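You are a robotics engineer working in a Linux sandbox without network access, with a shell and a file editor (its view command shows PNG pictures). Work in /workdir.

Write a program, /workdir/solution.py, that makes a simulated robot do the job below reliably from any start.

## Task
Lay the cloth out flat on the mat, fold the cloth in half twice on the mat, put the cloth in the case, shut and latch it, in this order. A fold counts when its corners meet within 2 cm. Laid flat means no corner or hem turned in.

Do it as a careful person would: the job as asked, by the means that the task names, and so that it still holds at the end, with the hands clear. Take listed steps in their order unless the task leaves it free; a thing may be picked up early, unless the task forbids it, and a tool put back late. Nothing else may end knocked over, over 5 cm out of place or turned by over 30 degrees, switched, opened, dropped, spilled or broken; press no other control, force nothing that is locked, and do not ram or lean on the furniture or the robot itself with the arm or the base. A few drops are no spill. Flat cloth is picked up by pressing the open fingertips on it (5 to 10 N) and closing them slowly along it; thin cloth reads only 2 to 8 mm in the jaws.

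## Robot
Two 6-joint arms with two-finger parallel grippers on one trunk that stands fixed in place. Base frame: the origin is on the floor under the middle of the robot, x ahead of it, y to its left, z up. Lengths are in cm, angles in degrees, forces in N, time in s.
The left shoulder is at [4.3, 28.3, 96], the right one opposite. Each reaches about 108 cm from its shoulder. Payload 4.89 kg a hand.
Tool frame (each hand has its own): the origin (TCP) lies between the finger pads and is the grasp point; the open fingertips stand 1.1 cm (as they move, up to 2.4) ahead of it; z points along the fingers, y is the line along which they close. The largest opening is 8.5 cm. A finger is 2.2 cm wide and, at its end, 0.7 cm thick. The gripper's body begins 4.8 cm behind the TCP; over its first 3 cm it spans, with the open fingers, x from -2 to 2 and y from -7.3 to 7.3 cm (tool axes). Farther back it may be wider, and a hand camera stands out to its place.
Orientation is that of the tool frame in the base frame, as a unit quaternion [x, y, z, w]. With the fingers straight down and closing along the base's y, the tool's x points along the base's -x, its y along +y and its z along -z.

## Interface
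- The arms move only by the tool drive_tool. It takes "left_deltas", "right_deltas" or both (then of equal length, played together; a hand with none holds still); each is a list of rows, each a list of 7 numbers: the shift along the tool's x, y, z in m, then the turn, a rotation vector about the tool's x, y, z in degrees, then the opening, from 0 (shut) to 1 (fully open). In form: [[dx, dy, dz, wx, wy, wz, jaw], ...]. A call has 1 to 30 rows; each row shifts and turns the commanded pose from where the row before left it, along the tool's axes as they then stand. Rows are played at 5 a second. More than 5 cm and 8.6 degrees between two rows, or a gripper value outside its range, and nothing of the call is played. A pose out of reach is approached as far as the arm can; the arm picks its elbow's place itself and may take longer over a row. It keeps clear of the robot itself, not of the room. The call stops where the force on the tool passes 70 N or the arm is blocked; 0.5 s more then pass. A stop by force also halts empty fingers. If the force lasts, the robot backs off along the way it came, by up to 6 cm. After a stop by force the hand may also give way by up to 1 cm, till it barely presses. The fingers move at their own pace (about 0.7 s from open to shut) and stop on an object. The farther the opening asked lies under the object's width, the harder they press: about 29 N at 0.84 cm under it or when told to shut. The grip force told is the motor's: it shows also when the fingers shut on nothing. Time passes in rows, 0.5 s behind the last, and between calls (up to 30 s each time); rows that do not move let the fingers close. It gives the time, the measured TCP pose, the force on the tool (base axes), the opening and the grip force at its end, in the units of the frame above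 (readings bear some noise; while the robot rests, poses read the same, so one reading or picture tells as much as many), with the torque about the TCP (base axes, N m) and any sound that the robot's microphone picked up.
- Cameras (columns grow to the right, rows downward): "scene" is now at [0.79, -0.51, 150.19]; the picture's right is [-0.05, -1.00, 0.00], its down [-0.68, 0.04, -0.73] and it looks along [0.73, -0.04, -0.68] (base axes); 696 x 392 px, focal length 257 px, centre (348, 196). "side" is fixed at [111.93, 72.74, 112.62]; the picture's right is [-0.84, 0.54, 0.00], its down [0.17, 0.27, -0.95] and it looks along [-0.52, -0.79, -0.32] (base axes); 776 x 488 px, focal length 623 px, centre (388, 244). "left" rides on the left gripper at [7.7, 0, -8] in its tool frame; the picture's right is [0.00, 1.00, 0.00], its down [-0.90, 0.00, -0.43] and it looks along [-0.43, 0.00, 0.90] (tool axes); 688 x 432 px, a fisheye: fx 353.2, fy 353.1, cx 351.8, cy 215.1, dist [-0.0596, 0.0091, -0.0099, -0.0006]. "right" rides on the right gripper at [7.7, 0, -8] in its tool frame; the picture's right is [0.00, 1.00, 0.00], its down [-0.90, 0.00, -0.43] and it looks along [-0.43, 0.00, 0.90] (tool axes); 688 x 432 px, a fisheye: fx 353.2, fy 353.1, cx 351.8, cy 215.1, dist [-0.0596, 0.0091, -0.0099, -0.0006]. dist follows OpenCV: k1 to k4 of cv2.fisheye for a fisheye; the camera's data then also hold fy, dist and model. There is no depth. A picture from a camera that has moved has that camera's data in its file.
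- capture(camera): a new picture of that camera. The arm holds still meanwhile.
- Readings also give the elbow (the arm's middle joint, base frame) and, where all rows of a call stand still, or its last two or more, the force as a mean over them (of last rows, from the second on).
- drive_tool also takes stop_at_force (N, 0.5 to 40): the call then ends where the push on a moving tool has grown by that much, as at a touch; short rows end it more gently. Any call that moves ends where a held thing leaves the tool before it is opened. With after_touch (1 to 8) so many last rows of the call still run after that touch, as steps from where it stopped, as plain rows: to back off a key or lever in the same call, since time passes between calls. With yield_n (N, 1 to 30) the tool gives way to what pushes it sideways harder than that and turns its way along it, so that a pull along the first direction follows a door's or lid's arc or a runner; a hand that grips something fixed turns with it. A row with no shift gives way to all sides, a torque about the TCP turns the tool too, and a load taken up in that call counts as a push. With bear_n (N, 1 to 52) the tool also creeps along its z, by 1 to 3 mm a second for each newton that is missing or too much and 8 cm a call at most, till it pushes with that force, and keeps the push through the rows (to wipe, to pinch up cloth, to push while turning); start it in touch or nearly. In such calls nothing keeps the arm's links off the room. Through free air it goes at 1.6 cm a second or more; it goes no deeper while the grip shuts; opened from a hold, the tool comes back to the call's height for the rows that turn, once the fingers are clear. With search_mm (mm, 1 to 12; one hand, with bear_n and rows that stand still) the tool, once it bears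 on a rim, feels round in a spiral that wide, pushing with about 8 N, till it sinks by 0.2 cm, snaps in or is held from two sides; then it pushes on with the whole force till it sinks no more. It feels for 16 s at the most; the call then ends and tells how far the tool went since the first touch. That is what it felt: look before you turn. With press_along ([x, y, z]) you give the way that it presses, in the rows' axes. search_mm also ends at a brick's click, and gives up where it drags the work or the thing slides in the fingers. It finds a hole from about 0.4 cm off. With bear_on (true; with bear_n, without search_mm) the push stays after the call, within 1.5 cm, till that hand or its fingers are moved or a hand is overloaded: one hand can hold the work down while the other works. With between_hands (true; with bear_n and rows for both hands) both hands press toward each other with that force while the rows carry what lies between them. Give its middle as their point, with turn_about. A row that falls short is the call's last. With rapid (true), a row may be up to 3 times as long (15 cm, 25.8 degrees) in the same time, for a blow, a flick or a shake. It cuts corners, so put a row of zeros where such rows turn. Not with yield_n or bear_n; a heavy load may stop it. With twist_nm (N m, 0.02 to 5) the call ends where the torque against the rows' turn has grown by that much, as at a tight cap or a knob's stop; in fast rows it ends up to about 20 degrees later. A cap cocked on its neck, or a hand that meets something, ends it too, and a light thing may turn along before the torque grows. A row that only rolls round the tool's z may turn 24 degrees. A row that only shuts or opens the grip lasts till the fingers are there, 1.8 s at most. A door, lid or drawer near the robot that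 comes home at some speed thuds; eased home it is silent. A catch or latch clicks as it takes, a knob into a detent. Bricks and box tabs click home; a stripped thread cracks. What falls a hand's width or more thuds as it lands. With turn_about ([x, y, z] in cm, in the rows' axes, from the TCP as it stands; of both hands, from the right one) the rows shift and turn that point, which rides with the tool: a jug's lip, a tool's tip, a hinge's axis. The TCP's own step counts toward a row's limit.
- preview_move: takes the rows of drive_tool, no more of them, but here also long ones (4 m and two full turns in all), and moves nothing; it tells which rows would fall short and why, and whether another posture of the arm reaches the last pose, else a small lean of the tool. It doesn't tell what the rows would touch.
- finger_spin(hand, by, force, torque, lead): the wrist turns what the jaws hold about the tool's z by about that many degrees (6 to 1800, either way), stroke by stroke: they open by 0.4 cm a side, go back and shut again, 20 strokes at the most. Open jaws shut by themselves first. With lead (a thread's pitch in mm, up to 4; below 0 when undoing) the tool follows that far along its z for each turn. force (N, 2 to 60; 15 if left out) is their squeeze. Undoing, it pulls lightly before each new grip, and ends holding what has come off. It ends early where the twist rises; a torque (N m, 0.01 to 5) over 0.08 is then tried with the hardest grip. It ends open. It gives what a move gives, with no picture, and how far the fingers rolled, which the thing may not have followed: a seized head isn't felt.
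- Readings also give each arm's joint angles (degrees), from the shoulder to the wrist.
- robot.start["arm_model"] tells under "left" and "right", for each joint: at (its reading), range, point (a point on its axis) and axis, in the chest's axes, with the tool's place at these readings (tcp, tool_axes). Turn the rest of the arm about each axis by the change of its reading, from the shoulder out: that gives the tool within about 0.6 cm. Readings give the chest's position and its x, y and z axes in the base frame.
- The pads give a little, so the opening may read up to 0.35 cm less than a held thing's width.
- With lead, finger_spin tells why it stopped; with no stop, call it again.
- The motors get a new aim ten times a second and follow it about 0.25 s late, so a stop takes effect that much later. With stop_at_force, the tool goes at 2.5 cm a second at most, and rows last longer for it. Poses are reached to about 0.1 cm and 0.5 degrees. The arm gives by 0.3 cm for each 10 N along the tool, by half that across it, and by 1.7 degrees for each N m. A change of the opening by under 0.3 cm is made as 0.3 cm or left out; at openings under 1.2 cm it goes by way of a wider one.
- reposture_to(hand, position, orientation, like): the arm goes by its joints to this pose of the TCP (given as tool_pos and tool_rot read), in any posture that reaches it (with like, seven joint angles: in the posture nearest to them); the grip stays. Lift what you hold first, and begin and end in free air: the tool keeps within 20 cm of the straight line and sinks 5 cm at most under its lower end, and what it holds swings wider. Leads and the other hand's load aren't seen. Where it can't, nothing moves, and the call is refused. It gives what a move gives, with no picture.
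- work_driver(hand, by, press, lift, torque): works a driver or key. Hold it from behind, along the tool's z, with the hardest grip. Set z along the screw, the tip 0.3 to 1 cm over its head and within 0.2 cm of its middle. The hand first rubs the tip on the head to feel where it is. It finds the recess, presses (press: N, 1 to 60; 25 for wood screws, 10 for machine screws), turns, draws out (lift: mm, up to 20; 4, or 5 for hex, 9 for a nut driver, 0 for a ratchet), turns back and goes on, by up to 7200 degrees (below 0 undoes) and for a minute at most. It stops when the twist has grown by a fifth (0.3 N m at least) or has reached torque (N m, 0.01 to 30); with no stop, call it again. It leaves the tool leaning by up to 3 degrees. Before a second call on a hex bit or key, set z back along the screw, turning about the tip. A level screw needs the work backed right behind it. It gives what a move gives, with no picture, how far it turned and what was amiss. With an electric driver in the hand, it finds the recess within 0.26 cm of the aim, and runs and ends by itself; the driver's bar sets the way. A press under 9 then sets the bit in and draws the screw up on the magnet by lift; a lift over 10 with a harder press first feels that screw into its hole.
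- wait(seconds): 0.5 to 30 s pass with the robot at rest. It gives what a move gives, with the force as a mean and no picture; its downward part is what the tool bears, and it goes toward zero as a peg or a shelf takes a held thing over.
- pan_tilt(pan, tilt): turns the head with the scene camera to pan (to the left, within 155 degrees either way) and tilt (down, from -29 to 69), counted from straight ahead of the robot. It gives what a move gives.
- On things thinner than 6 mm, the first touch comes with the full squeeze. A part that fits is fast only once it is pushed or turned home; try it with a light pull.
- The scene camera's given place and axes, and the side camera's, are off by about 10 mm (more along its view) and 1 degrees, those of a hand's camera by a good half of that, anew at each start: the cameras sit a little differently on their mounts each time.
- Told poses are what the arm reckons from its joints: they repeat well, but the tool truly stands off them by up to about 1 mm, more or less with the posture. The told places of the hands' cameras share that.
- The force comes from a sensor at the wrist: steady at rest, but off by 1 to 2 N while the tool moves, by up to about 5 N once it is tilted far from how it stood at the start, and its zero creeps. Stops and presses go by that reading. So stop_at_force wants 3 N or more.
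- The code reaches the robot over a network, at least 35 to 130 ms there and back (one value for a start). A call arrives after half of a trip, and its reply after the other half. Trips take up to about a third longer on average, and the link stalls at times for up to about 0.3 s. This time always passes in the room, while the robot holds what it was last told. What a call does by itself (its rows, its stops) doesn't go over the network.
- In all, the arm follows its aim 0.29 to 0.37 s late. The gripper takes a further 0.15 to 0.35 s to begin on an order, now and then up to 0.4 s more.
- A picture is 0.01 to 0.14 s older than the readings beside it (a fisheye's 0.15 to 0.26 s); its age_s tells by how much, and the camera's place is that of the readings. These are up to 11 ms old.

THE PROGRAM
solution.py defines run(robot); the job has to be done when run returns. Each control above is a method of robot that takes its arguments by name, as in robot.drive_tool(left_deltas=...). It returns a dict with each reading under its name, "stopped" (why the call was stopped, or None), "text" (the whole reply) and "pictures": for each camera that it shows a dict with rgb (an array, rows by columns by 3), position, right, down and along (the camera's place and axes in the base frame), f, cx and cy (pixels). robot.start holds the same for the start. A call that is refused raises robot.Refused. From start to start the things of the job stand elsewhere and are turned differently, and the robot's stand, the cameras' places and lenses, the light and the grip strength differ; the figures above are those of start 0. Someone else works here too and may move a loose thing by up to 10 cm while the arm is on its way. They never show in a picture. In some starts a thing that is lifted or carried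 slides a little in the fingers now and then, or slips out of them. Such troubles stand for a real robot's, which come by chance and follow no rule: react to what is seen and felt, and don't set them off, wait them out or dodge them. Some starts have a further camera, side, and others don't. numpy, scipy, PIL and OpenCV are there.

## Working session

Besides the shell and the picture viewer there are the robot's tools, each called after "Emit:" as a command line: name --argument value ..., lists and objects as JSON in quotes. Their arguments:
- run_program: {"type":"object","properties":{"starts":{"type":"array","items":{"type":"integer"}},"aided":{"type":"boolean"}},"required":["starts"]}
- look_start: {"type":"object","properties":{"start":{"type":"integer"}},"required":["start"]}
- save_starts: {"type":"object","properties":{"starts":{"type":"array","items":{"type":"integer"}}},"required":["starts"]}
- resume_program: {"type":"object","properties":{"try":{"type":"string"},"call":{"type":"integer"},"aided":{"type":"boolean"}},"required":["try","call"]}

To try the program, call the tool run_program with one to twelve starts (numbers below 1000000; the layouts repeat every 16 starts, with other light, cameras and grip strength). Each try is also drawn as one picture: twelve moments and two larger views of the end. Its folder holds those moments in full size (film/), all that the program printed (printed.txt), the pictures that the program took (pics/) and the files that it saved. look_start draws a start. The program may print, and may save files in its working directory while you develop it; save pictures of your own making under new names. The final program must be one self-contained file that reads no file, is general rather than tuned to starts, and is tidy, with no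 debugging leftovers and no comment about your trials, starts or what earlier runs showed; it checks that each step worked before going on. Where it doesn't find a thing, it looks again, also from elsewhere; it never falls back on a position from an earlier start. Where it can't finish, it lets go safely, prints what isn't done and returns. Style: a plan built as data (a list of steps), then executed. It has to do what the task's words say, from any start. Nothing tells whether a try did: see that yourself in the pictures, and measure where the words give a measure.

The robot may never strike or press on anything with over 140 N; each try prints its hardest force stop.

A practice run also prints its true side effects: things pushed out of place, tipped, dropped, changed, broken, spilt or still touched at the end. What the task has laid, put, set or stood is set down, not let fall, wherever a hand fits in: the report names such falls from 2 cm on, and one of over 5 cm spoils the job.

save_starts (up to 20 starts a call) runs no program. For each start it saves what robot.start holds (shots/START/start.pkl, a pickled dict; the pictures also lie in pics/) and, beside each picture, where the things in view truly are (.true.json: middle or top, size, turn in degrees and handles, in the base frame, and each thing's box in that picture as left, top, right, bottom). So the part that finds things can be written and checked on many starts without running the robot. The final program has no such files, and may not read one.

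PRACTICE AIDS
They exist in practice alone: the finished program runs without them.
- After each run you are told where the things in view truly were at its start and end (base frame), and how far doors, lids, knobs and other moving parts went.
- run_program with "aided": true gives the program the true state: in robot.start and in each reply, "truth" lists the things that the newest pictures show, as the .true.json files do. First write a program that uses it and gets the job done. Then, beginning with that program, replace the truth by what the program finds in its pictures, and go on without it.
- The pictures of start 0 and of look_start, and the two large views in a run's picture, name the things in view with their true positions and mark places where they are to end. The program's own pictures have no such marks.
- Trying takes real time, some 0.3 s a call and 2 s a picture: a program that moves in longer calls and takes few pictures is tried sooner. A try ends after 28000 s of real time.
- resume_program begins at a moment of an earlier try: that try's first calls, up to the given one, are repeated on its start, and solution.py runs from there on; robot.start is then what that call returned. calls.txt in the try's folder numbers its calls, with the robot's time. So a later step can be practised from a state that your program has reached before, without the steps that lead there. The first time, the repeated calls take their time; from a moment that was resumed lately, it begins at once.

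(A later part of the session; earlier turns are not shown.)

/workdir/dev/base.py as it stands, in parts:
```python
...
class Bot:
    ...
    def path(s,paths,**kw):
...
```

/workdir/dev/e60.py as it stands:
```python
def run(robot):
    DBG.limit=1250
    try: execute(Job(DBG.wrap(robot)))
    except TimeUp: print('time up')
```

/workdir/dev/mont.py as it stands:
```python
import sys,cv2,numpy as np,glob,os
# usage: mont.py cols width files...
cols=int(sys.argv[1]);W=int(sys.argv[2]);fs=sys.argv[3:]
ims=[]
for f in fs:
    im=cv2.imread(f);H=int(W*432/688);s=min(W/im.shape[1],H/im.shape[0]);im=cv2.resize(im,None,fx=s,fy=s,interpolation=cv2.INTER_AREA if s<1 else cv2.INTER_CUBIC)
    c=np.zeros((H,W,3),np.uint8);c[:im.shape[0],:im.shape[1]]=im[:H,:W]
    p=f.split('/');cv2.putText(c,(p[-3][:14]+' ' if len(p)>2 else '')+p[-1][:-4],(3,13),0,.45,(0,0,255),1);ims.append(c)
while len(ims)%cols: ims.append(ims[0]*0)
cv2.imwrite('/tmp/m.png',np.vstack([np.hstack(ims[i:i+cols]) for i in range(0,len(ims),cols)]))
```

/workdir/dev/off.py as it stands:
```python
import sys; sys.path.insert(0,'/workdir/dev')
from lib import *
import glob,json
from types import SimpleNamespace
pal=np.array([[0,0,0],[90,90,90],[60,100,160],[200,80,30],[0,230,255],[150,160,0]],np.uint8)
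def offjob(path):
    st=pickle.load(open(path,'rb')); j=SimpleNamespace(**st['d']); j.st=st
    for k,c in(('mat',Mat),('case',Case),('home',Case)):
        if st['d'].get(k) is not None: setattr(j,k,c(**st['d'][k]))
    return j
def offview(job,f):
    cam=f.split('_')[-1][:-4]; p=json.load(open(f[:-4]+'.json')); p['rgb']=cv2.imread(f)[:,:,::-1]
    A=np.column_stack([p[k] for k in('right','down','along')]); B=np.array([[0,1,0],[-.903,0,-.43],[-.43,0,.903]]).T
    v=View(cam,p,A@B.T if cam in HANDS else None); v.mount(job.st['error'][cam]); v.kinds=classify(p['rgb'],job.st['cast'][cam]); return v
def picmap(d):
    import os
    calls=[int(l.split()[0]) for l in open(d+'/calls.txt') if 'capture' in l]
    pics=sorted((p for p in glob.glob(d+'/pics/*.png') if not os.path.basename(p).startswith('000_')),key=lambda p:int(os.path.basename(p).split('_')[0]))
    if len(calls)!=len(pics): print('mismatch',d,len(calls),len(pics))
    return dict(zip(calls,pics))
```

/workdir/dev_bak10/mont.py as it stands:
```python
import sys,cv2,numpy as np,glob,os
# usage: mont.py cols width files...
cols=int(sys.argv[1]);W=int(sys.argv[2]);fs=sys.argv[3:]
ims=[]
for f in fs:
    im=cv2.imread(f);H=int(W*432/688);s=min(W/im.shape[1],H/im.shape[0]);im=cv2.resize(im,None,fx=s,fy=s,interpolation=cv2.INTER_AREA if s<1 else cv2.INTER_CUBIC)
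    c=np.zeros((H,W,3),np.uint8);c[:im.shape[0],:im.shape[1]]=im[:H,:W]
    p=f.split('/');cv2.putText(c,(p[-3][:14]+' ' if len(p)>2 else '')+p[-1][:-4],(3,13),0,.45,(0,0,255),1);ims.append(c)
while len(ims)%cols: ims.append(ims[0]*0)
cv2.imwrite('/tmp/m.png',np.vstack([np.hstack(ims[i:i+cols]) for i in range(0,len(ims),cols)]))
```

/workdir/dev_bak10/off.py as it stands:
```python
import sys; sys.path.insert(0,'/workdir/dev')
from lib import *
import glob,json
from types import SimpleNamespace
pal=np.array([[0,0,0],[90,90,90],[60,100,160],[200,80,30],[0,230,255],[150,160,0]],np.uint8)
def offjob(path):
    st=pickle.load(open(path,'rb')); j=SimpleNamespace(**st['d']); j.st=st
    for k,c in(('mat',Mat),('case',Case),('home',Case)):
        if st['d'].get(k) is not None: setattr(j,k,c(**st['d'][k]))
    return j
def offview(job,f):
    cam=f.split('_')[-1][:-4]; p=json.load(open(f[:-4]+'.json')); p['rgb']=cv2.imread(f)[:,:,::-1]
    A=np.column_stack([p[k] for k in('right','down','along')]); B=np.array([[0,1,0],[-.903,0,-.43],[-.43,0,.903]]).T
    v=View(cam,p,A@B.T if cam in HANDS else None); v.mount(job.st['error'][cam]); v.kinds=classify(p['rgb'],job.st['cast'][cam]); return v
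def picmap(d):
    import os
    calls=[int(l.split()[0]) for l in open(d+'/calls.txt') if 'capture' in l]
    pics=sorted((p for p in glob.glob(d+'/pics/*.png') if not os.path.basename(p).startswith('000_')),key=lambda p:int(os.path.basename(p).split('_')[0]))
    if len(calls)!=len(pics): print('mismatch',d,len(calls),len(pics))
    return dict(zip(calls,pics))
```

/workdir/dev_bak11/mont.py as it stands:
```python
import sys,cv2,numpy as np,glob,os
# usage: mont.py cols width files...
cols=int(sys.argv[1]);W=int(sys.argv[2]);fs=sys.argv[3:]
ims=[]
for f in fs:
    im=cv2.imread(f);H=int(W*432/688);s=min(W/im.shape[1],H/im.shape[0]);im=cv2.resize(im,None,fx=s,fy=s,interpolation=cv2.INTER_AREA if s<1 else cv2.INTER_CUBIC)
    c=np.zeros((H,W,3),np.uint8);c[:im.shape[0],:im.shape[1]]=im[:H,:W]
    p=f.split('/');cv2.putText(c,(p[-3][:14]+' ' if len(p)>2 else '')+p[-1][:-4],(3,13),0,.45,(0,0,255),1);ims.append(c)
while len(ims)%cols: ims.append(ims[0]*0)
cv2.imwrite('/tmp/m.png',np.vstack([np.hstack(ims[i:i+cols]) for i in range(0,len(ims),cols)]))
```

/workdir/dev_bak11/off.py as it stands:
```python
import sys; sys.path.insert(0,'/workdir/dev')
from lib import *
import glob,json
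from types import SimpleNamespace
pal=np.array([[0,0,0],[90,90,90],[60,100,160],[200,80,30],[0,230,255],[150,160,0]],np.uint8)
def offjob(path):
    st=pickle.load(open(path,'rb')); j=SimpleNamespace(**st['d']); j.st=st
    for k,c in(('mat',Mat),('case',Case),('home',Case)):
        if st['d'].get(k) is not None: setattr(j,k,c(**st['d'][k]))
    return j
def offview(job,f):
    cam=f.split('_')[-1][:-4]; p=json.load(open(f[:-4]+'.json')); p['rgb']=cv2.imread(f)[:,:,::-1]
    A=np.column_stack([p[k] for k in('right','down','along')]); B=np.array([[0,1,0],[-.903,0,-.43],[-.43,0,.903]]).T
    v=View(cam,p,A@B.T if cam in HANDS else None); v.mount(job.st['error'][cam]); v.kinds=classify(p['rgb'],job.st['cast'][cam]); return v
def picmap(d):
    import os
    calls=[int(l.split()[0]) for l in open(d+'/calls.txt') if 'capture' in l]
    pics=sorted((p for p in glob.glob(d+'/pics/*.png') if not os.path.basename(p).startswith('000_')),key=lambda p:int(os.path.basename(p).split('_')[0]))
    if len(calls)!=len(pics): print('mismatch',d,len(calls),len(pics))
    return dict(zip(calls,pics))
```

View /workdir/runs/105_start135/film.png

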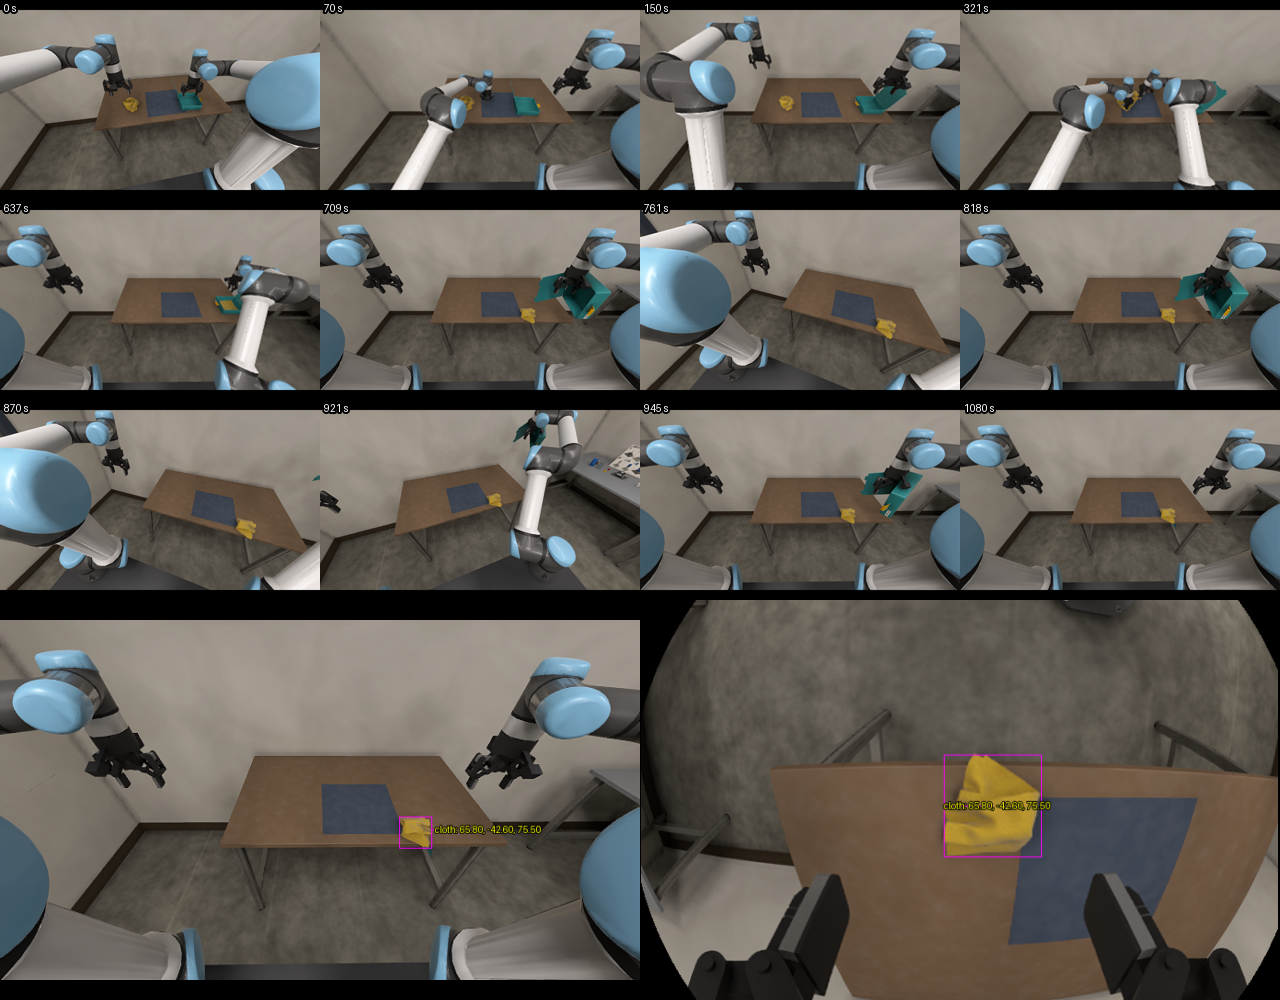

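```bash
cd /workdir; python3 - <<'EOF'
import sys; sys.path.insert(0,'dev')
from off import *
p=picmap('runs/105_start135')
ks=[k for k in p if 300<k<335]; print([(k,p[k]) for k in ks])
import subprocess
subprocess.run(['python3','dev/mont.py','3','600']+[p[k] for k in ks[:6]])
EOF
grep -n "^31[0-6] " runs/105_start135/calls.txt | cut -c1-400; grep "^\[322" runs/105_start135/log.txt | cut -c1-700; grep -v "  view\|saved\|landed" runs/105_start135/log.txt | awk '/STEP make room/{f=1} f' | head -22 | cut -c1-260; ls runs/105_start135/film; grep -h "case" runs/105_start135/printed.txt | head -3
```

```text
[(301, 'runs/105_start135/pics/345_right.png'), (304, 'runs/105_start135/pics/348_right.png'), (307, 'runs/105_start135/pics/352_right.png'), (319, 'runs/105_start135/pics/364_right.png'), (322, 'runs/105_start135/pics/367_right.png'), (326, 'runs/105_start135/pics/372_scene.png'), (329, 'runs/105_start135/pics/375_right.png'), (332, 'runs/105_start135/pics/378_right.png')]
310:310 644.4 s drive_tool
311:311 645.6 s drive_tool
312:312 651.9 s drive_tool
313:313 652.8 s drive_tool
314:314 654.2 s drive_tool
315:315 656.4 s drive_tool
316:316 662.1 s drive_tool
[322 667s]   view right 63
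[322 667s] case Case(centre=array([ 76.29, -58.26]), yaw=np.float64(195.4071334766244), z=np.float64(74.0600199999), lid=112.0) 0.18 TRUE {'name': 'case', 'top': [66.5, -63.7, 121.5], 'size': [18.6, 19.5, 5.8], 'yaw': 133.0, 'centre': [65.5, -61.4, 121.1], 'tilt': 97, 'foot_top_z': [110.9, 131.3]} 101.6
[40 84s] STEP make room on the mat
[41 90s]   drive  l [ 50.1  47.  109.2   0.2  -0.3  -0. ] w8.51 F[-0.1 -0.3 -0.8] | r [ 62.  -33.  104.1   0.2  -0.2  -0. ] w8.51 F[-0.5  0.2 -0.1]  
[42 92s]   drive  l [ 50.1  47.  109.2   0.2  -0.3   0.1] w8.51 F[ 0.1 -0.8 -0.3] | r [ 50.  -46.9 109.2  -0.2   0.3  -0. ] w8.51 F[ 0.4  0.7 -0.1]  
[46 97s]   drive  l [ 50.1  47.  109.2   0.3  -0.3   0.1] w8.51 F[ 0.4 -0.7 -0.3] | r [ 65.4 -28.  118.1 -24.7   3.4  -1.8] w8.51 F[ 0.   0.6 -0.3]  
[49 101s]   drive  l [ 50.1  47.  109.2   0.2  -0.3   0.1] w8.51 F[ 0.4 -0.4 -0.3] | r [ 65.  -50.8 118.2  19.6   4.2   1.5] w8.51 F[-0.1  0.5 -0.4]  
[51 101s] case Case(centre=array([ 74.6, -42.8]), yaw=np.float64(266.3565121251125), z=np.float64(74.0600199999), lid=112.0) 0.91 TRUE {'name': 'case', 'top': [74.4, -42.7, 74.5], 'size': [18.0, 18.0], 'yaw': -4.0, 'centre': [74.4, -43.2, 77.0], 'tilt': 1, 'fo
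[51 101s] carry options [np.float64(3.9), np.float64(7.8), np.float64(1.1), np.float64(1.2)]
[52 107s]   drive  l [ 50.1  47.  109.2   0.3  -0.3   0.1] w8.51 F[ 0.6 -0.2 -0.3] | r [ 65.4 -41.3  86.   86.6  -0.2   0. ] w5.03 F[-0.9  0.5 -0.1]  
[54 107s] in place? 0.98 304
[55 110s]   drive  l [ 50.1  47.  109.2   0.2  -0.3   0.1] w8.51 F[ 0.6 -0.3 -0.3] | r [ 65.5 -41.2  81.1  86.6  -0.2   0. ] w3.03 F[-0.7  0.1 -0.3]  
[56 112s]   drive {'stop_at_force': 5.0} l [ 50.1  47.  109.2   0.2  -0.3   0.1] w8.51 F[ 0.4 -0.3  0. ] | r [ 65.6 -41.3  77.   86.1  -0.2   0. ] w3.03 F[-0.1 -0.1  0.2]  
[57 114s]   drive  l [ 50.1  47.  109.2   0.2  -0.3   0.1] w8.51 F[ 0.5 -0.3 -0.2] | r [ 65.5 -41.2  77.   86.3  -0.3   0. ] w0.30 F[-2.1  0.1  0.2]  
[58 116s]   drive  l [ 50.1  47.  109.2   0.2  -0.3   0.1] w8.51 F[ 0.5 -0.4 -0.4] | r [ 65.6 -41.3  77.9  86.3  -0.3  -0.3] w0.33 F[-0.4  0.3 -6.5]  
[59 122s]   drive  l [ 50.1  47.  109.2   0.3  -0.3   0.1] w8.51 F[-0.6 -0.5  0.1] | r [ 85.3 -66.   78.2 -89.9   1.    0. ] w0.33 F[-0.6 -0.2 -5.9]  
[60 124s]   drive {'stop_at_force': 8.0} l [ 50.1  47.  109.2   0.2  -0.3   0.1] w8.51 F[-0.5 -0.8  0. ] | r [ 85.3 -66.   77.1 -89.8  -0.7  -0.1] w0.30 F[-0.3  0.8 -5.4]  
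[61 125s]   drive  l [ 50.1  47.  109.2   0.2  -0.3   0.1] w8.51 F[-0.5 -0.7  0.2] | r [ 85.2 -66.   77.1 -89.8  -0.2   0.4] w3.00 F[-0.2  0.2 -1.6]  
[62 130s]   drive  l [ 50.1  47.  109.2   0.2  -0.3   0.1] w8.51 F[-0.6 -0.6  0.5] | r [ 68.1 -52.1 118.1 -25.3   3.7  -2.1] w8.47 F[-0.6  0.4 -0.8]  
[65 134s]   drive  l [ 50.1  47.  109.2   0.2  -0.3   0.1] w8.51 F[-0.7 -1.1  0.9] | r [ 67.9 -75.1 118.1  19.9   3.6   1.4] w8.47 F[-0.2  0.4 -0.4]  
[67 134s] case Case(centre=array([ 76.33, -65.36]), yaw=np.float64(90.0707388445068), z=np.float64(74.0600199999), lid=112.0) 0.92 TRUE {'name': 'case', 'top': [76.1, -65.1, 74.4], 'size': [18.0, 18.0], 'yaw': -180.0, 'centre': [76.1, -64.6, 76.9], 'tilt': 0, 
[67 134s] STEP lay the cloth out flat
[68 138s]   drive  l [ 50.1  47.  109.2   0.3  -0.3   0.1] w8.51 F[-0.3 -0.6  0.8] | r [ 49.9 -47.  109.1   0.1   0.    0. ] w8.47 F[-0.8 -0.1  0.5]  
[72 145s]   drive  l [ 77.3  26.4 110.3  -0.2   0.2   0.1] w8.51 F[-0.2  0.2  0.1] | r [ 74.1  -1.5 110.2   0.1   0.   -0.2] w8.47 F[-0.5  0.2 -1. ]  
00_0s.png
01_70s.png
02_150s.png
03_321s.png
04_637s.png
05_709s.png
06_761s.png
07_818s.png
08_870s.png
09_921s.png
10_945s.png
11_1080s.png
Setback in 'put the case back': the case is nowhere to be seen.
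Setback in 'put the case back': the case is nowhere to be seen.
Setback in 'put the case back': the case is nowhere to be seen.
```

View /tmp/m.png

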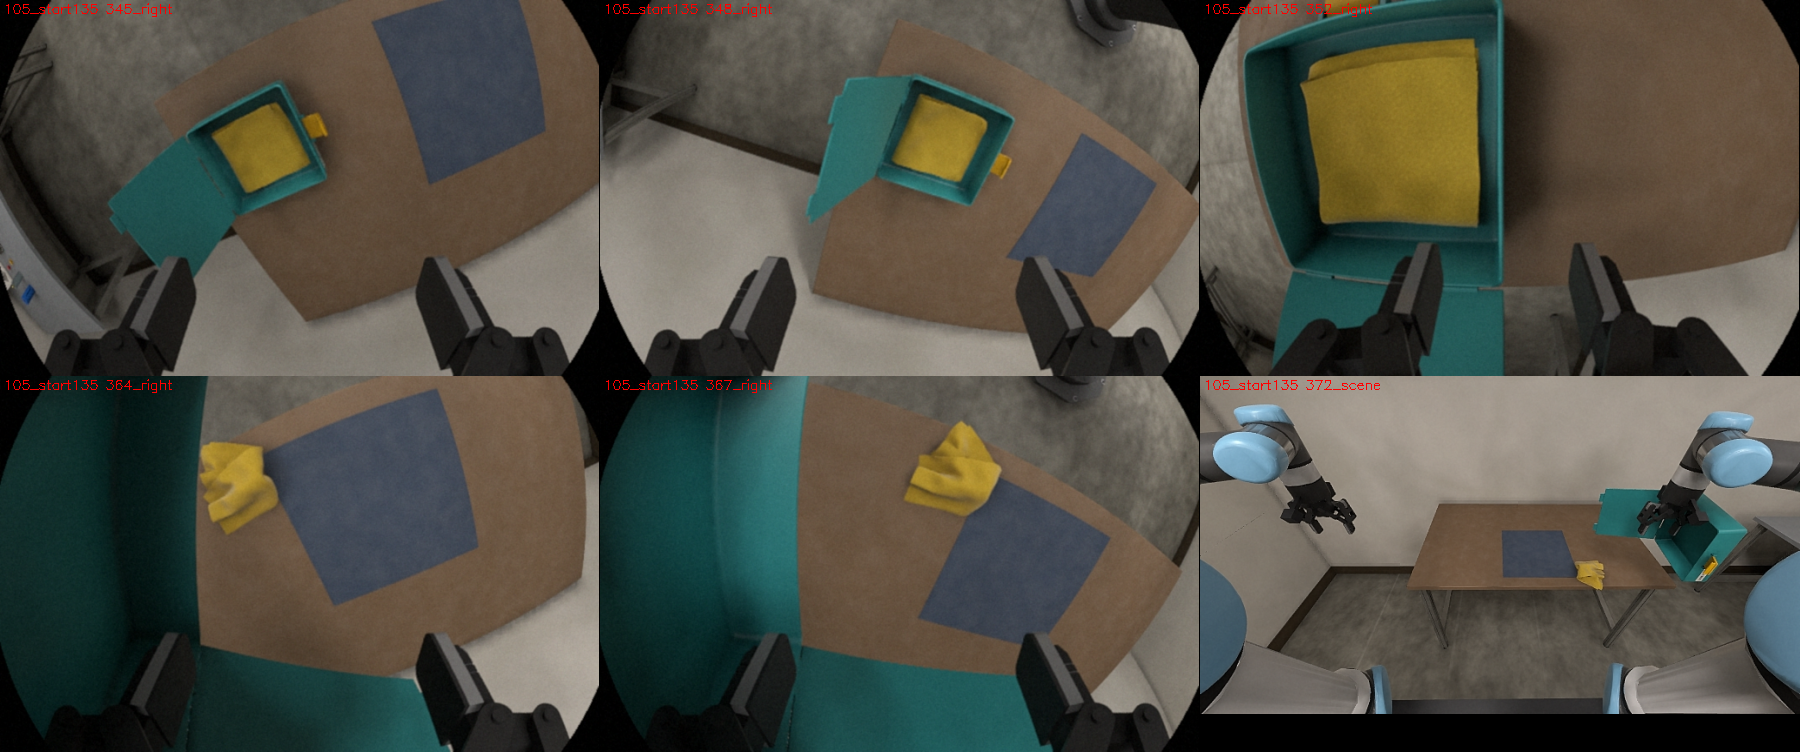

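```bash
cd /workdir; grep -v "  view\|saved\|landed" runs/105_start128/log.txt | awk '/come unfolded/{f=1} f' | head -75 | cut -c1-250
```

```text
[288 584s] TROUBLE the cloth has come unfolded in the case
[289 588s]   drive  l [ 49.9  47.  109.1   0.1   0.1  -0.1] w8.52 F[1.  0.5 0.4] | r [ 50.1 -47.  109.1  -0.2   0.    0.2] w8.52 F[ 1.9 -0.7  0.8]  
[289 588s] STEP lay the cloth out flat
[293 593s]   drive  l [ 49.9  47.  109.1   0.1   0.1  -0.1] w8.52 F[1.2 0.3 0.4] | r [ 76.9 -59.6 110.1   0.3   0.1  -0.2] w8.52 F[0.7 0.2 1.3]  
[296 597s]   drive  l [ 49.9  47.  109.1   0.1   0.1  -0.1] w8.52 F[0.9 0.3 0.6] | r [ 74.8 -47.8 110.3  -0.1  -0.2   0. ] w8.52 F[ 1.7 -0.5  0.9]  
[298 597s] TRUE cloth look [[82.7, -39.5, 74.6], [82.7, -39.7, 74.5], [83.7, -40.1, 75.0], [83.4, -39.3, 74.6]] top 76.3 d01,12,23,30,02,13=[0.2 1.2 0.9 0.7 1.2 0.8] open 0.28
[298 597s] area 203
[298 597s] flat? [15.15 13.8  14.24 13.46] [19.79 20.28] gaps [0.57 0.6  0.29 0.49] hem 0.42 over 35.6
[298 597s] CHOOSE [] 0.27 False 0
[299 603s]   drive  l [ 49.9  47.  109.1   0.1   0.1  -0.1] w8.52 F[0.8 0.1 0.2] | r [ 76.3 -45.3  83.8 -90.2  -0.2   0.1] w4.36 F[2.1 0.  1.4]  
[300 605s]   drive  l [ 49.9  47.  109.1   0.1   0.1  -0.1] w8.52 F[0.7 0.3 0.2] | r [ 76.3 -45.2  74.5 -90.1   0.3   0.2] w4.36 F[ 1.5 -0.4  1.3]  
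[301 607s]   drive {'bear_n': 10, 'bear_on': True} l [ 49.9  47.  109.1   0.1   0.1  -0.1] w8.52 F[0.9 0.2 0.4] | r [ 76.3 -45.2  74.3 -90.    0.4   0.1] w4.36 F[ 0.7 -0.1  8.3]  
[302 612s]   drive {'bear_n': 10, 'bear_on': True} l [ 49.9  47.  109.1   0.1   0.1  -0.1] w8.52 F[1.  0.4 0.5] | r [ 76.3 -45.3  74.5 -90.4   0.    0. ] w0.20 F[ 0.3  0.2 10. ]  
[303 613s]   drive  l [ 49.9  47.  109.1   0.1   0.1  -0.1] w8.52 F[1.  0.5 0.3] | r [ 76.2 -45.2  75.6 -90.4   0.    0. ] w0.20 F[ 1.2 -0.2  1. ]  
[303 613s] GRIP [('right', 0, 4.3, array([ 76.2, -45.2]), 0.2, True)]
[304 620s]   drive  l [ 49.9  47.  109.1   0.1   0.1  -0.1] w8.52 F[0.8 0.2 0.2] | r [ 82.    0.1  84.4 -90.4   0.    0. ] w0.20 F[ 1.9 -0.4  1.1]  
[305 621s]   drive  l [ 49.9  47.  109.1   0.1   0.1  -0.1] w8.52 F[1.2 0.4 0.5] | r [ 85.2  -0.   78.1 -90.4  -0.2   0. ] w0.20 F[ 1.7 -0.6  0.9]  
[306 623s]   drive  l [ 49.9  47.  109.1   0.1   0.1  -0.1] w8.52 F[0.9 0.2 0.6] | r [ 85.2   0.   78.1 -90.4   0.    0. ] w3.00 F[ 1.8 -0.5  1. ]  
[307 625s]   drive  l [ 49.9  47.  109.1   0.1   0.1  -0.1] w8.52 F[0.9 0.2 0.4] | r [ 85.2   0.   85.1 -90.4   0.6   0.6] w3.00 F[1.9 0.1 0.2]  
[308 627s]   drive  l [ 49.9  47.  109.1   0.1   0.1  -0.1] w8.52 F[0.8 0.2 0.5] | r [ 85.2   0.1 103.2 -90.4  10.6   5.6] w3.00 F[ 1.5 -0.1  0.7]  
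[309 631s]   drive  l [ 73.1  12.9 110.    0.1  -0.1   0.2] w8.52 F[1.3 0.2 0.7] | r [ 73.  -13.  110.1  -0.3  -0.   -0.2] w8.52 F[ 1.2 -0.3  0.7]  
[312 631s] TRUE cloth look [[69.5, -3.7, 74.3], [75.0, -2.1, 74.3], [86.0, 5.5, 74.3], [77.2, 4.6, 74.3]] top 81.3 d01,12,23,30,02,13=[ 5.7 13.4  8.8 11.3 18.9  7.1] open 0.31
[312 631s] area 236
[312 631s] flat? [22.6  11.29 19.9  12.08] [27.16 20.86] gaps [1.5  2.36 2.33 0.7 ] hem 1.8 over -3.2
[312 631s] CHOOSE ['fetched'] 0.32 False 0
[313 637s]   drive  l [ 73.1  12.9 110.    0.1  -0.1   0.1] w8.52 F[0.8 0.1 0.1] | r [ 50.1 -47.1 109.    0.3   0.2  -0.1] w8.52 F[ 1.3 -0.5  0.5]  
[314 642s]   drive  l [ 86.2   2.9  83.9 -96.3  -0.2   0. ] w7.00 F[0.5 0.5 0.8] | r [ 50.1 -47.1 109.    0.3   0.2  -0.2] w8.52 F[1.9 0.6 0.5]  
[316 642s] TURN 45
[317 645s]   drive  l [ 85.8   3.   74.6 -95.9   0.2  -0. ] w4.32 F[ 0.7 -1.   1.7] | r [ 50.1 -47.1 109.    0.3   0.2  -0.1] w8.52 F[1.8 0.5 0.6]  
[318 648s]   drive {'bear_n': 10, 'bear_on': True} l [ 85.9   3.   74.  -95.9   0.2   0.1] w4.36 F[-0.2  0.8  7. ] | r [ 50.1 -47.1 109.    0.3   0.2  -0.1] w8.52 F[1.8 0.4 0.4]  
[319 656s]   drive {'bear_n': 10, 'bear_on': True} l [ 85.8   3.   74.3 -96.    0.5  -0.2] w0.24 F[ 1.5 -1.3 10. ] | r [ 50.1 -47.1 109.    0.3   0.2  -0.1] w8.52 F[2.  0.3 0.5]  
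[320 657s]   drive  l [ 85.7   3.   75.3 -95.9  -0.   -0.3] w0.20 F[1.1 0.1 0.4] | r [ 50.1 -47.1 109.    0.3   0.2  -0.1] w8.52 F[2.  0.4 0.5]  
[320 657s] GRIP [('left', 0, 4.3, array([85.8,  3. ]), 0.2, True)]
[321 660s]   drive  l [ 85.8   2.9  96.2 -95.9   6.7  -3.5] w0.00 F[ 0.8 -0.1  0.1] | r [ 50.1 -47.1 109.    0.3   0.2  -0.1] w8.52 F[1.6 0.  0.7] stopped in row 8 (left hand): the held thing left the tool; the commanded pose is now the  
[322 662s]   drive  l [ 74.1 -13.  111.2 -90.2  11.9  -9.2] w0.00 F[0.7 0.1 0.2] | r [ 50.1 -47.1 109.    0.3   0.2  -0.2] w8.52 F[1.5 0.2 0.2]  
[322 662s] TROUBLE the cloth slipped out of the fingers
[323 667s]   drive  l [ 49.7  46.9 108.9   0.2  -0.2  -0.3] w0.00 F[0.5 0.1 0.6] | r [ 50.1 -47.1 109.    0.3   0.2  -0.1] w8.52 F[ 1.5 -0.1  0.6]  
[323 667s] STEP lay the cloth out flat
[327 674s]   drive  l [ 78.6  11.1 110.1   0.2  -0.1   0.2] w8.48 F[0.7 0.7 0.7] | r [ 80.5 -15.8 110.1  -0.2   0.1   0.1] w8.52 F[ 1.8 -0.1  0.3]  
[330 674s] TRUE cloth look [[69.7, -4.3, 74.3], [74.8, -3.1, 74.3], [84.4, 4.3, 74.3], [77.2, 4.6, 74.3]] top 81.4 d01,12,23,30,02,13=[ 5.2 12.1  7.2 11.6 17.   8.1] open 0.31
[330 674s] area 227
[330 674s] flat? [19.62 10.96 20.4  12.62] [26.02 19.97] gaps [1.32 0.78 1.22 1.06] hem 1.25 over -3.9
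[330 674s] CHOOSE [] 0.31 False 0
[331 679s]   drive  l [ 78.6  11.1 110.1   0.2  -0.    0.1] w8.48 F[0.2 0.7 0.8] | r [ 50.  -47.1 109.3   0.3  -0.1  -0.1] w8.52 F[2.  0.4 0.4]  
[332 682s]   drive  l [79.6  1.9 83.9 10.6  0.1  0. ] w7.00 F[0.3 0.4 1.1] | r [ 50.1 -47.1 109.3   0.3  -0.2  -0.2] w8.52 F[1.6 0.1 0.2]  
[334 682s] TURN 45
[335 685s]   drive  l [79.4  1.8 74.5 10.6 -0.   0.1] w4.28 F[1.6 0.4 1.7] | r [ 50.1 -47.1 109.3   0.3  -0.2  -0.2] w8.52 F[1.5 0.  0.2]  
[336 688s]   drive {'bear_n': 10, 'bear_on': True} l [79.4  1.8 74.1 10.6  0.2  0. ] w4.32 F[0.8 0.8 6.8] | r [ 50.  -47.1 109.3   0.3  -0.2  -0.2] w8.52 F[1.5 0.1 0.1]  
[337 691s]   drive {'bear_n': 10, 'bear_on': True} l [79.2  1.7 74.4 10.8 -0.6 -0.1] w0.68 F[-2.9  0.9  9.2] | r [ 50.  -47.1 109.3   0.3  -0.2  -0.2] w8.52 F[1.5 0.  0.2]  
[338 692s]   drive  l [79.2  1.8 75.5 10.7 -0.6 -0.1] w0.32 F[1.2 0.5 0.5] | r [ 50.1 -47.1 109.3   0.3  -0.2  -0.2] w8.52 F[1.5 0.1 0.1]  
[338 692s] GRIP [('left', 0, 4.3, array([79.3,  1.8]), 0.32, True)]
[339 694s]   drive  l [79.4  1.7 74.6 10.7  0.  -0.1] w0.32 F[0.5 0.3 0.9] | r [ 50.1 -47.1 109.3   0.3  -0.2  -0.2] w8.52 F[ 1.8  0.  -0.1]  
[340 697s]   drive {'bear_n': 8} l [79.3  1.7 74.1 10.7  0.2  0. ] w4.36 F[-0.2  0.1  7.4] | r [ 50.  -47.1 109.3   0.3  -0.2  -0.2] w8.52 F[1.5 0.1 0. ]  
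[341 698s]   drive  l [79.3  1.8 78.8 10.7  0.1  0. ] w4.36 F[0.4 0.6 0.6] | r [ 50.1 -47.1 109.3   0.3  -0.2  -0.2] w8.52 F[1.4 0.  0. ]  
[342 700s]   drive  l [ 80.1   2.5  83.8 -34.2   0.1   0.1] w7.04 F[0.2 0.6 0.6] | r [ 50.1 -47.1 109.3   0.3  -0.2  -0.2] w8.52 F[1.5 0.4 0.2]  
[344 700s] TURN 0
[345 704s]   drive  l [ 80.7   2.4  74.6 -34.1   0.1   0.1] w4.36 F[0.4 0.3 1.5] | r [ 50.1 -47.1 109.3   0.3  -0.2  -0.2] w8.52 F[1.5 0.  0.1]  
[346 706s]   drive {'bear_n': 10, 'bear_on': True} l [ 80.7   2.3  74.1 -34.4   0.2  -0.2] w4.40 F[0.4 0.7 6.3] | r [ 50.  -47.1 109.3   0.3  -0.2  -0.2] w8.52 F[ 1.5 -0.   0.1]  
[347 715s]   drive {'bear_n': 10, 'bear_on': True} l [ 80.8   2.3  74.4 -34.6  -0.2   0.1] w0.32 F[ 0.4 -0.7  9.6] | r [ 50.  -47.1 109.3   0.3  -0.2  -0.2] w8.52 F[1.5 0.2 0.1]  
[348 716s]   drive  l [ 80.7   2.4  75.4 -34.6  -0.2   0.1] w0.28 F[0.5 0.3 0.3] | r [ 50.1 -47.1 109.3   0.3  -0.2  -0.2] w8.52 F[ 1.4  0.1 -0.1]  
[348 716s] GRIP [('left', 0, 4.3, array([80.7,  2.4]), 0.28, True)]
[349 718s]   drive  l [ 80.6   2.1 101.1 -35.4   1.6  -0.7] w0.00 F[ 0.7  0.6 -0.1] | r [ 50.1 -47.1 109.3   0.3  -0.2  -0.2] w8.52 F[1.  0.4 0.4] stopped in row 9 (left hand): the held thing left the tool; the commanded pose is now the  
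[350 722s]   drive  l [ 74.1 -13.  111.2 -90.   11.5  -9.6] w0.00 F[0.5 0.  0.1] | r [ 50.  -47.1 109.3   0.3  -0.2  -0.2] w8.52 F[0.8 0.2 0.5]  
[350 722s] TROUBLE the cloth slipped out of the fingers
[351 726s]   drive  l [ 49.9  46.9 109.2   0.2   0.2   0. ] w0.00 F[1.  0.  0.6] | r [ 50.1 -47.1 109.3   0.3  -0.2  -0.2] w8.52 F[1.  1.  0.4]  
[351 726s] STEP lay the cloth out flat
[355 733s]   drive  l [ 80.5  15.2 110.2   0.2  -0.    0.3] w8.52 F[0.5 0.5 0.6] | r [ 79.8 -12.6 110.2  -0.2   0.1  -0. ] w8.52 F[1.8 0.4 0.3]  
[358 733s] TRUE cloth look [[71.2, -1.4, 74.3], [75.6, -4.7, 74.3], [86.0, 3.8, 75.1], [79.2, 10.4, 74.3]] top 82.1 d01,12,23,30,02,13=[ 5.5 13.5  9.5 14.3 15.7 15.5] open 0.28
[358 733s] area 217
[358 733s] flat? [ 9.62 19.08 12.35 19.84] [23.53 20.99] gaps [0.34 0.9  1.83 0.16] hem 2.67 over -5.2
[358 733s] CHOOSE [] 0.29 False 0
[359 738s]   drive  l [ 80.5  15.2 110.1   0.2  -0.    0.2] w8.52 F[0.5 0.8 1.2] | r [ 50.1 -47.  109.2   0.3  -0.1  -0.1] w8.52 F[ 0.7  0.2 -0.1]  
[360 741s]   drive  l [81.6  7.7 83.9 16.   0.  -0.3] w7.00 F[0.6 0.4 0.9] | r [ 50.1 -47.  109.2   0.3  -0.2  -0.1] w8.52 F[0.5 0.2 0. ]  
[362 741s] TURN 45
[363 744s]   drive  l [81.6  7.8 74.7 16.  -0.3 -0. ] w4.32 F[1.2 0.1 2.3] | r [ 50.1 -47.  109.2   0.3  -0.2  -0.1] w8.52 F[ 0.6  0.2 -0.1]  
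```

```bash
cd /workdir; grep -v "  view\|saved\|landed" runs/105_start133/log.txt | awk '/^\[[0-9]+ (69|7[0-9]|8[0-8])[0-9]s/' | cut -c1-230 | grep -v "bear_n\|flat?\|area" | tail -72
```

```text
[336 701s] CHOOSE ['opened', 'away', 'ironed', 'toward', 'ironed'] 1.0 True 0
[337 707s]   drive  l [ 75.7  10.4  78.2 -90.3  -0.   -0.2] w0.00 F[-0.1 -0.3  0. ] | r [ 75.4 -12.9  78.2  88.9  -0.2   0. ] w0.00 F[0.  0.3 0.3]  
[338 708s]   drive  l [ 75.7  10.4  74.6 -91.   -0.1  -0.1] w0.00 F[ 0.5  0.1 -0.2] | r [ 75.3 -12.8  74.5  89.4   0.1  -0.1] w0.00 F[-0.3  0.7  0.8]  
[341 715s]   drive  l [ 64.2  10.8  78.7 -90.4   0.1   0.2] w0.00 F[-0.1  0.  -1. ] | r [ 65.6 -13.   78.3  88.9   2.5  -0.1] w0.00 F[36.8  1.2 -9.1]  
[342 718s]   drive  l [ 57.6  10.7  78.4 -89.5  64.9   0.3] w4.99 F[1.3 1.6 0.9] | r [ 56.3 -12.8  78.6  90.9  62.3   1.3] w5.04 F[-2.2  0.9  0.1]  
[343 719s]   drive  l [ 57.7  10.7  78.3 -90.5  64.9  -0.2] w4.99 F[0.9 2.  0.6] | r [ 57.5 -12.8  78.2  90.1  65.   -0.3] w4.99 F[-2.   0.1  0. ]  
[346 719s] TRUE cloth at brink [[66.8, -13.6, 75.3], [91.0, -14.9, 74.3], [90.7, 11.9, 74.3], [63.1, 11.0, 74.0]] top 76.1 d01,12,23,30,02,13=[24.3 26.8 27.6 24.9 35.  38.1] open 0.91
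[346 719s] places [ 10.64 -12.88] [  8.85 -11.17] [ 0.2  -3.39] brink [63.18  0.07]
[347 726s]   drive  l [ 66.2   8.9  78.2 -82.5   0.2  -0.3] w0.00 F[-0.3 -0.5  0.3] | r [ 68.9 -11.1  78.2  97.5  -0.    0.2] w0.00 F[-0.3  0.4  0.7]  
[348 727s]   drive  l [ 66.1   8.9  74.6 -82.5  -0.3   0.2] w0.00 F[-0.2 -0.3  0.1] | r [ 68.8 -11.1  74.5  97.5  -0.    0.2] w0.00 F[-0.2  0.1  0.2]  
[351 732s]   drive  l [ 64.3   8.9  78.7 -90.    0.    0.2] w0.00 F[-0.3 -0.1 -0.9] | r [ 64.3 -11.1  78.6  89.8   0.    0.2] w0.00 F[-0.1  0.9  0. ]  
[352 735s]   drive  l [ 57.7   8.9  78.3 -91.3  65.   -2.3] w4.99 F[1.  1.1 1.2] | r [ 57.6 -11.1  78.3  90.9  65.    1.7] w4.99 F[-2.3  0.4  0.3]  
[355 735s] TRUE cloth at brink [[64.5, -13.5, 74.8], [91.3, -14.4, 74.3], [89.1, 12.6, 74.3], [62.0, 10.3, 73.2]] top 75.8 d01,12,23,30,02,13=[26.8 27.1 27.2 24.  35.9 38.3] open 0.93
[355 735s] places [  8.85 -11.17] [  8.45 -11.46] [ 1.4 -2. ] brink [63.18  0.07]
[356 742s]   drive  l [ 65.2   8.5  78.1 -82.9   0.1  -0.1] w0.00 F[ 0.3  0.1 -0.1] | r [ 67.7 -11.4  78.1  96.9   0.1   0.1] w0.00 F[-0.1  0.4  0. ]  
[357 743s]   drive  l [ 65.3   8.5  74.5 -82.6   0.    0. ] w0.00 F[ 0.  -0.2 -0.8] | r [ 67.8 -11.4  74.5  97.4  -0.4   0.2] w0.00 F[-0.1  0.4  0.4]  
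[360 748s]   drive  l [ 64.4   8.5  78.7 -89.9   0.1  -0.1] w0.00 F[-0.3 -0.2 -1.5] | r [ 64.3 -11.4  78.6  89.8   0.    0. ] w0.00 F[-0.2  0.  -0.6]  
[361 751s]   drive  l [ 57.6   8.6  78.3 -91.5  64.5  -2.5] w4.99 F[0.9 1.7 0.8] | r [ 57.6 -11.4  78.3  90.9  64.9   1.8] w5.04 F[-2.2  0.3 -0.1]  
[364 751s] TRUE cloth at brink [[64.6, -13.8, 74.9], [91.3, -14.2, 74.3], [88.6, 12.8, 74.3], [61.7, 9.8, 73.0]] top 75.9 d01,12,23,30,02,13=[26.7 27.1 27.1 23.9 35.8 38.1] open 0.93
[364 751s] places [  8.45 -11.46] [  7.95 -11.55] [ 1.8 -2. ] brink [63.18  0.07]
[365 757s]   drive  l [ 64.9   8.1  78.2 -81.7   0.3   0. ] w0.00 F[ 0.  -0.3 -0.3] | r [ 67.7 -11.5  78.2  97.9  -0.2  -0. ] w0.00 F[0.2 0.6 0.2]  
[366 758s]   drive  l [ 65.    8.   74.6 -81.7  -0.2  -0. ] w0.00 F[ 0.3 -0.5  0. ] | r [ 67.8 -11.5  74.6  98.4  -0.2  -0. ] w0.00 F[-0.2  1.1  0.2]  
[369 764s]   drive  l [ 64.4   8.   78.6 -90.2  -0.2   0. ] w0.00 F[-0.1 -0.1 -0.9] | r [ 64.3 -11.4  78.7  89.8  -0.1   0.1] w0.00 F[-0.6  0.4 -0.5]  
[370 767s]   drive  l [ 57.7   8.   78.3 -91.3  65.1  -2.7] w5.04 F[0.8 1.7 1.1] | r [ 57.6 -11.5  78.2  91.2  65.    2.4] w5.04 F[-2.8  0.3  0. ]  
[373 767s] TRUE cloth at brink [[64.5, -13.9, 74.9], [91.3, -14.2, 74.3], [88.4, 12.9, 74.3], [61.6, 9.5, 72.9]] top 75.9 d01,12,23,30,02,13=[26.8 27.3 27.1 23.7 35.9 38. ] open 0.93
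[373 767s] places [  7.95 -11.55] [  7.75 -11.74] [ 1.9 -1.9] brink [63.18  0.07]
[374 773s]   drive  l [ 64.8   7.8  78.2 -82.    0.1   0.1] w0.00 F[-0.1 -0.4 -0.3] | r [ 67.6 -11.7  78.2  98.2  -0.    0.2] w0.00 F[ 0.2  0.4 -0.2]  
[375 774s]   drive  l [ 64.9   7.9  74.5 -82.    0.1   0.1] w0.00 F[ 0.4 -0.1  0.2] | r [ 67.7 -11.6  74.6  98.2   0.1   0.2] w0.00 F[-0.4  0.6  0. ]  
[378 780s]   drive  l [ 64.4   7.9  78.7 -90.2  -0.2   0.1] w0.00 F[ 0.   0.  -1.5] | r [ 64.4 -11.7  78.6  89.8  -0.1  -0.1] w0.00 F[ 0.6  0.4 -0.7]  
[379 783s]   drive  l [ 57.6   7.8  78.3 -91.2  64.7  -2.5] w5.04 F[0.4 1.9 1.3] | r [ 57.6 -11.7  78.3  91.2  64.7   2.3] w5.04 F[-2.1  0.3  0.1]  
[382 783s] TRUE cloth at brink [[64.5, -14.1, 74.9], [91.3, -14.2, 74.3], [88.2, 13.0, 74.3], [61.5, 9.3, 72.7]] top 75.9 d01,12,23,30,02,13=[26.8 27.4 27.  23.7 36.  38. ] open 0.93
[382 783s] places [  7.75 -11.74] [  7.55 -11.83] [ 2.2 -1.9] brink [63.18  0.07]
[383 789s]   drive  l [ 64.7   7.6  78.2 -81.1   0.2  -0.1] w0.00 F[-0.1 -0.5  0.1] | r [ 67.7 -11.7  78.2  98.8  -0.    0.2] w0.00 F[-0.6  0.9  0. ]  
[384 790s]   drive  l [ 64.6   7.6  74.5 -81.1   0.    0. ] w0.00 F[-0.1  0.1 -0.3] | r [ 67.7 -11.8  74.6  98.8  -0.    0.2] w0.00 F[ 0.1  0.9 -0.3]  
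[387 796s]   drive  l [ 64.4   7.6  78.7 -90.2   0.    0. ] w0.00 F[-0.7  0.1 -0.3] | r [ 64.4 -11.8  78.6  90.1   0.1   0.1] w0.00 F[ 0.   0.6 -0.1]  
[387 796s] TROUBLE the fingers did not get hold of the hem
[388 801s]   drive  l [ 50.2  47.  109.2  -0.1  -0.5  -0.2] w0.00 F[-0.1 -0.6 -0.5] | r [ 64.4 -11.8  78.6  90.1   0.1   0.1] w0.00 F[-0.6  0.9 -0.4]  
[389 806s]   drive  l [ 50.2  47.  109.2  -0.1  -0.5  -0.2] w0.00 F[-0.2 -0.7 -0.4] | r [ 49.9 -46.9 109.3  -0.   -0.2  -0.2] w0.00 F[ 0.2  0.8 -0.2]  
[389 806s] STEP lay the cloth out flat
[393 811s]   drive  l [ 70.5  10.8 110.1  -0.    0.1   0. ] w8.51 F[-0.2  0.1 -0.5] | r [ 70.7 -15.4 110.3   0.    0.1  -0.1] w8.51 F[ 0.  -0.3 -0.7]  
[396 811s] TRUE cloth look [[64.5, -14.2, 74.9], [91.3, -14.2, 74.3], [88.1, 13.0, 74.3], [61.5, 9.2, 72.7]] top 75.9 d01,12,23,30,02,13=[26.8 27.4 26.9 23.7 36.  37.9] open 0.93
[396 811s] hem? [ 60.95   9.2   65.85 -14.51] 24.2 bulge 0.9
[396 811s] CHOOSE [] 0.95 False 0
[397 816s]   drive  l [ 70.5  10.8 110.1  -0.    0.2   0. ] w8.51 F[-0.3  0.2 -0.6] | r [ 49.9 -46.9 109.   -0.    0.    0.3] w8.51 F[ 0.2  0.9 -0.3]  
[398 821s]   drive  l [ 85.2  11.   83.9 -80.5   0.1   0.1] w7.01 F[-0.4 -0.2  0. ] | r [ 49.9 -46.9 109.    0.   -0.1   0.3] w8.51 F[ 0.2  1.1 -0.4]  
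[400 821s] TURN 45
[401 824s]   drive  l [ 85.4  11.1  74.5 -80.5   0.1   0.1] w4.32 F[-0.5  0.2 -0.1] | r [ 49.9 -46.9 109.    0.   -0.1   0.3] w8.51 F[-0.2  0.9 -0.7]  
[404 832s]   drive  l [ 85.5  11.   75.2 -81.    0.   -0.2] w0.19 F[-0.2  0.  -0.9] | r [ 49.9 -46.9 109.    0.   -0.1   0.3] w8.51 F[ 0.   0.7 -0.8]  
[404 832s] GRIP [('left', 0, 4.3, array([85.4, 11. ]), 0.19, True)]
[405 835s]   drive  l [ 85.    9.4 102.7 -81.6   3.8  -1.6] w0.00 F[ 0.2  0.7 -0.8] | r [ 49.9 -46.9 109.    0.   -0.1   0.3] w8.51 F[-0.2 -0.4 -0.7] stopped in row 10 (left hand): the held thing left the tool; the commanded pose 
[406 838s]   drive  l [ 79.  -13.  111.2 -89.8  17.4 -13.3] w0.00 F[ 0.3  1.5 -0.1] | r [ 49.9 -46.9 109.    0.   -0.1   0.3] w8.51 F[-0.2  0.3 -0.7]  
[406 838s] TROUBLE the cloth slipped out of the fingers
[407 842s]   drive  l [ 50.1  47.  109.2  -0.1   0.1  -0.1] w0.00 F[ 0.  -0.3 -0.3] | r [ 49.9 -46.9 109.    0.   -0.1   0.3] w8.51 F[-0.8  0.4 -0.5]  
[407 842s] STEP lay the cloth out flat
[411 848s]   drive  l [ 74.2  10.3 110.   -0.1   0.    0.1] w8.51 F[-0.6  0.3 -0.7] | r [ 74.2 -15.7 110.1  -0.    0.1   0. ] w8.51 F[-0.1  0.3  0. ]  
[414 848s] TRUE cloth look [[65.6, -12.7, 74.8], [89.2, -8.8, 74.3], [95.3, 7.1, 74.3], [74.6, 13.3, 74.3]] top 77.3 d01,12,23,30,02,13=[23.9 17.  21.6 27.5 35.7 26.5] open 0.71
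[414 848s] hem? [ 74.2   13.43  64.47 -12.17] 27.4 bulge 1.3
[414 848s] CHOOSE [] 0.74 True 0
[415 853s]   drive  l [ 74.2  10.4 110.   -0.1   0.    0. ] w8.51 F[-0.5  0.3 -0.5] | r [ 50.  -47.  109.2   0.1   0.   -0.1] w8.51 F[ 0.5  0.7 -0.2]  
[416 859s]   drive  l [ 93.9   6.2  84.  -85.8   3.5 -24.6] w7.01 F[-0.6  0.8  1. ] | r [ 50.  -47.  109.2   0.1  -0.1  -0.2] w8.51 F[ 0.   0.6 -0.4]  
[418 859s] TURN 45
[419 862s]   drive  l [ 92.    6.8  74.5 -86.4   1.1 -13. ] w4.32 F[-0.8  0.6  0.6] | r [ 50.  -47.  109.2   0.   -0.1  -0.2] w8.51 F[-0.1  0.6 -0.4]  
[422 870s]   drive  l [ 92.    6.6  75.3 -85.8   1.1 -13. ] w0.16 F[-0.9  0.3 -0.2] | r [ 49.9 -47.  109.2   0.1  -0.1  -0.2] w8.51 F[-0.4  0.7  0.1]  
[422 870s] GRIP [('left', 0, 4.3, array([92.1,  6.7]), 0.16, True)]
[423 873s]   drive  l [ 90.7   4.5 103.1 -86.2  12.5 -16.9] w0.00 F[0.3 1.  0.2] | r [ 50.  -47.  109.2   0.1  -0.1  -0.2] w8.51 F[0.1 0.2 0. ] stopped in row 10 (left hand): the held thing left the tool; the commanded pose is now
[424 875s]   drive  l [ 78.9 -13.  111.2 -90.2  17.4 -13.1] w0.00 F[ 0.8  1.  -0.1] | r [ 49.9 -47.  109.2   0.   -0.1  -0.2] w8.51 F[-0.2  0.6  0. ]  
[424 875s] TROUBLE the cloth slipped out of the fingers
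[425 880s]   drive  l [ 49.9  47.  109.    0.1   0.2  -0.3] w0.00 F[ 0.  -0.3 -0.9] | r [ 50.  -47.  109.2   0.1  -0.1  -0.2] w8.51 F[-0.5  0.3  0.2]  
[425 880s] STEP lay the cloth out flat
[429 886s]   drive  l [ 78.5  10.5 110.1   0.1  -0.1  -0. ] w8.51 F[-0.8  0.6 -0.4] | r [ 80.3 -16.2 110.2  -0.    0.1   0. ] w8.51 F[-0.3  0.1 -0.2]  
[432 886s] TRUE cloth look [[69.0, -4.9, 76.0], [89.8, -9.9, 74.3], [101.5, 2.6, 74.3], [91.6, 5.9, 74.3]] top 77.5 d01,12,23,30,02,13=[21.5 17.1 10.4 25.1 33.4 15.9] open 0.52
[432 886s] CHOOSE [] 0.53 False 0
```

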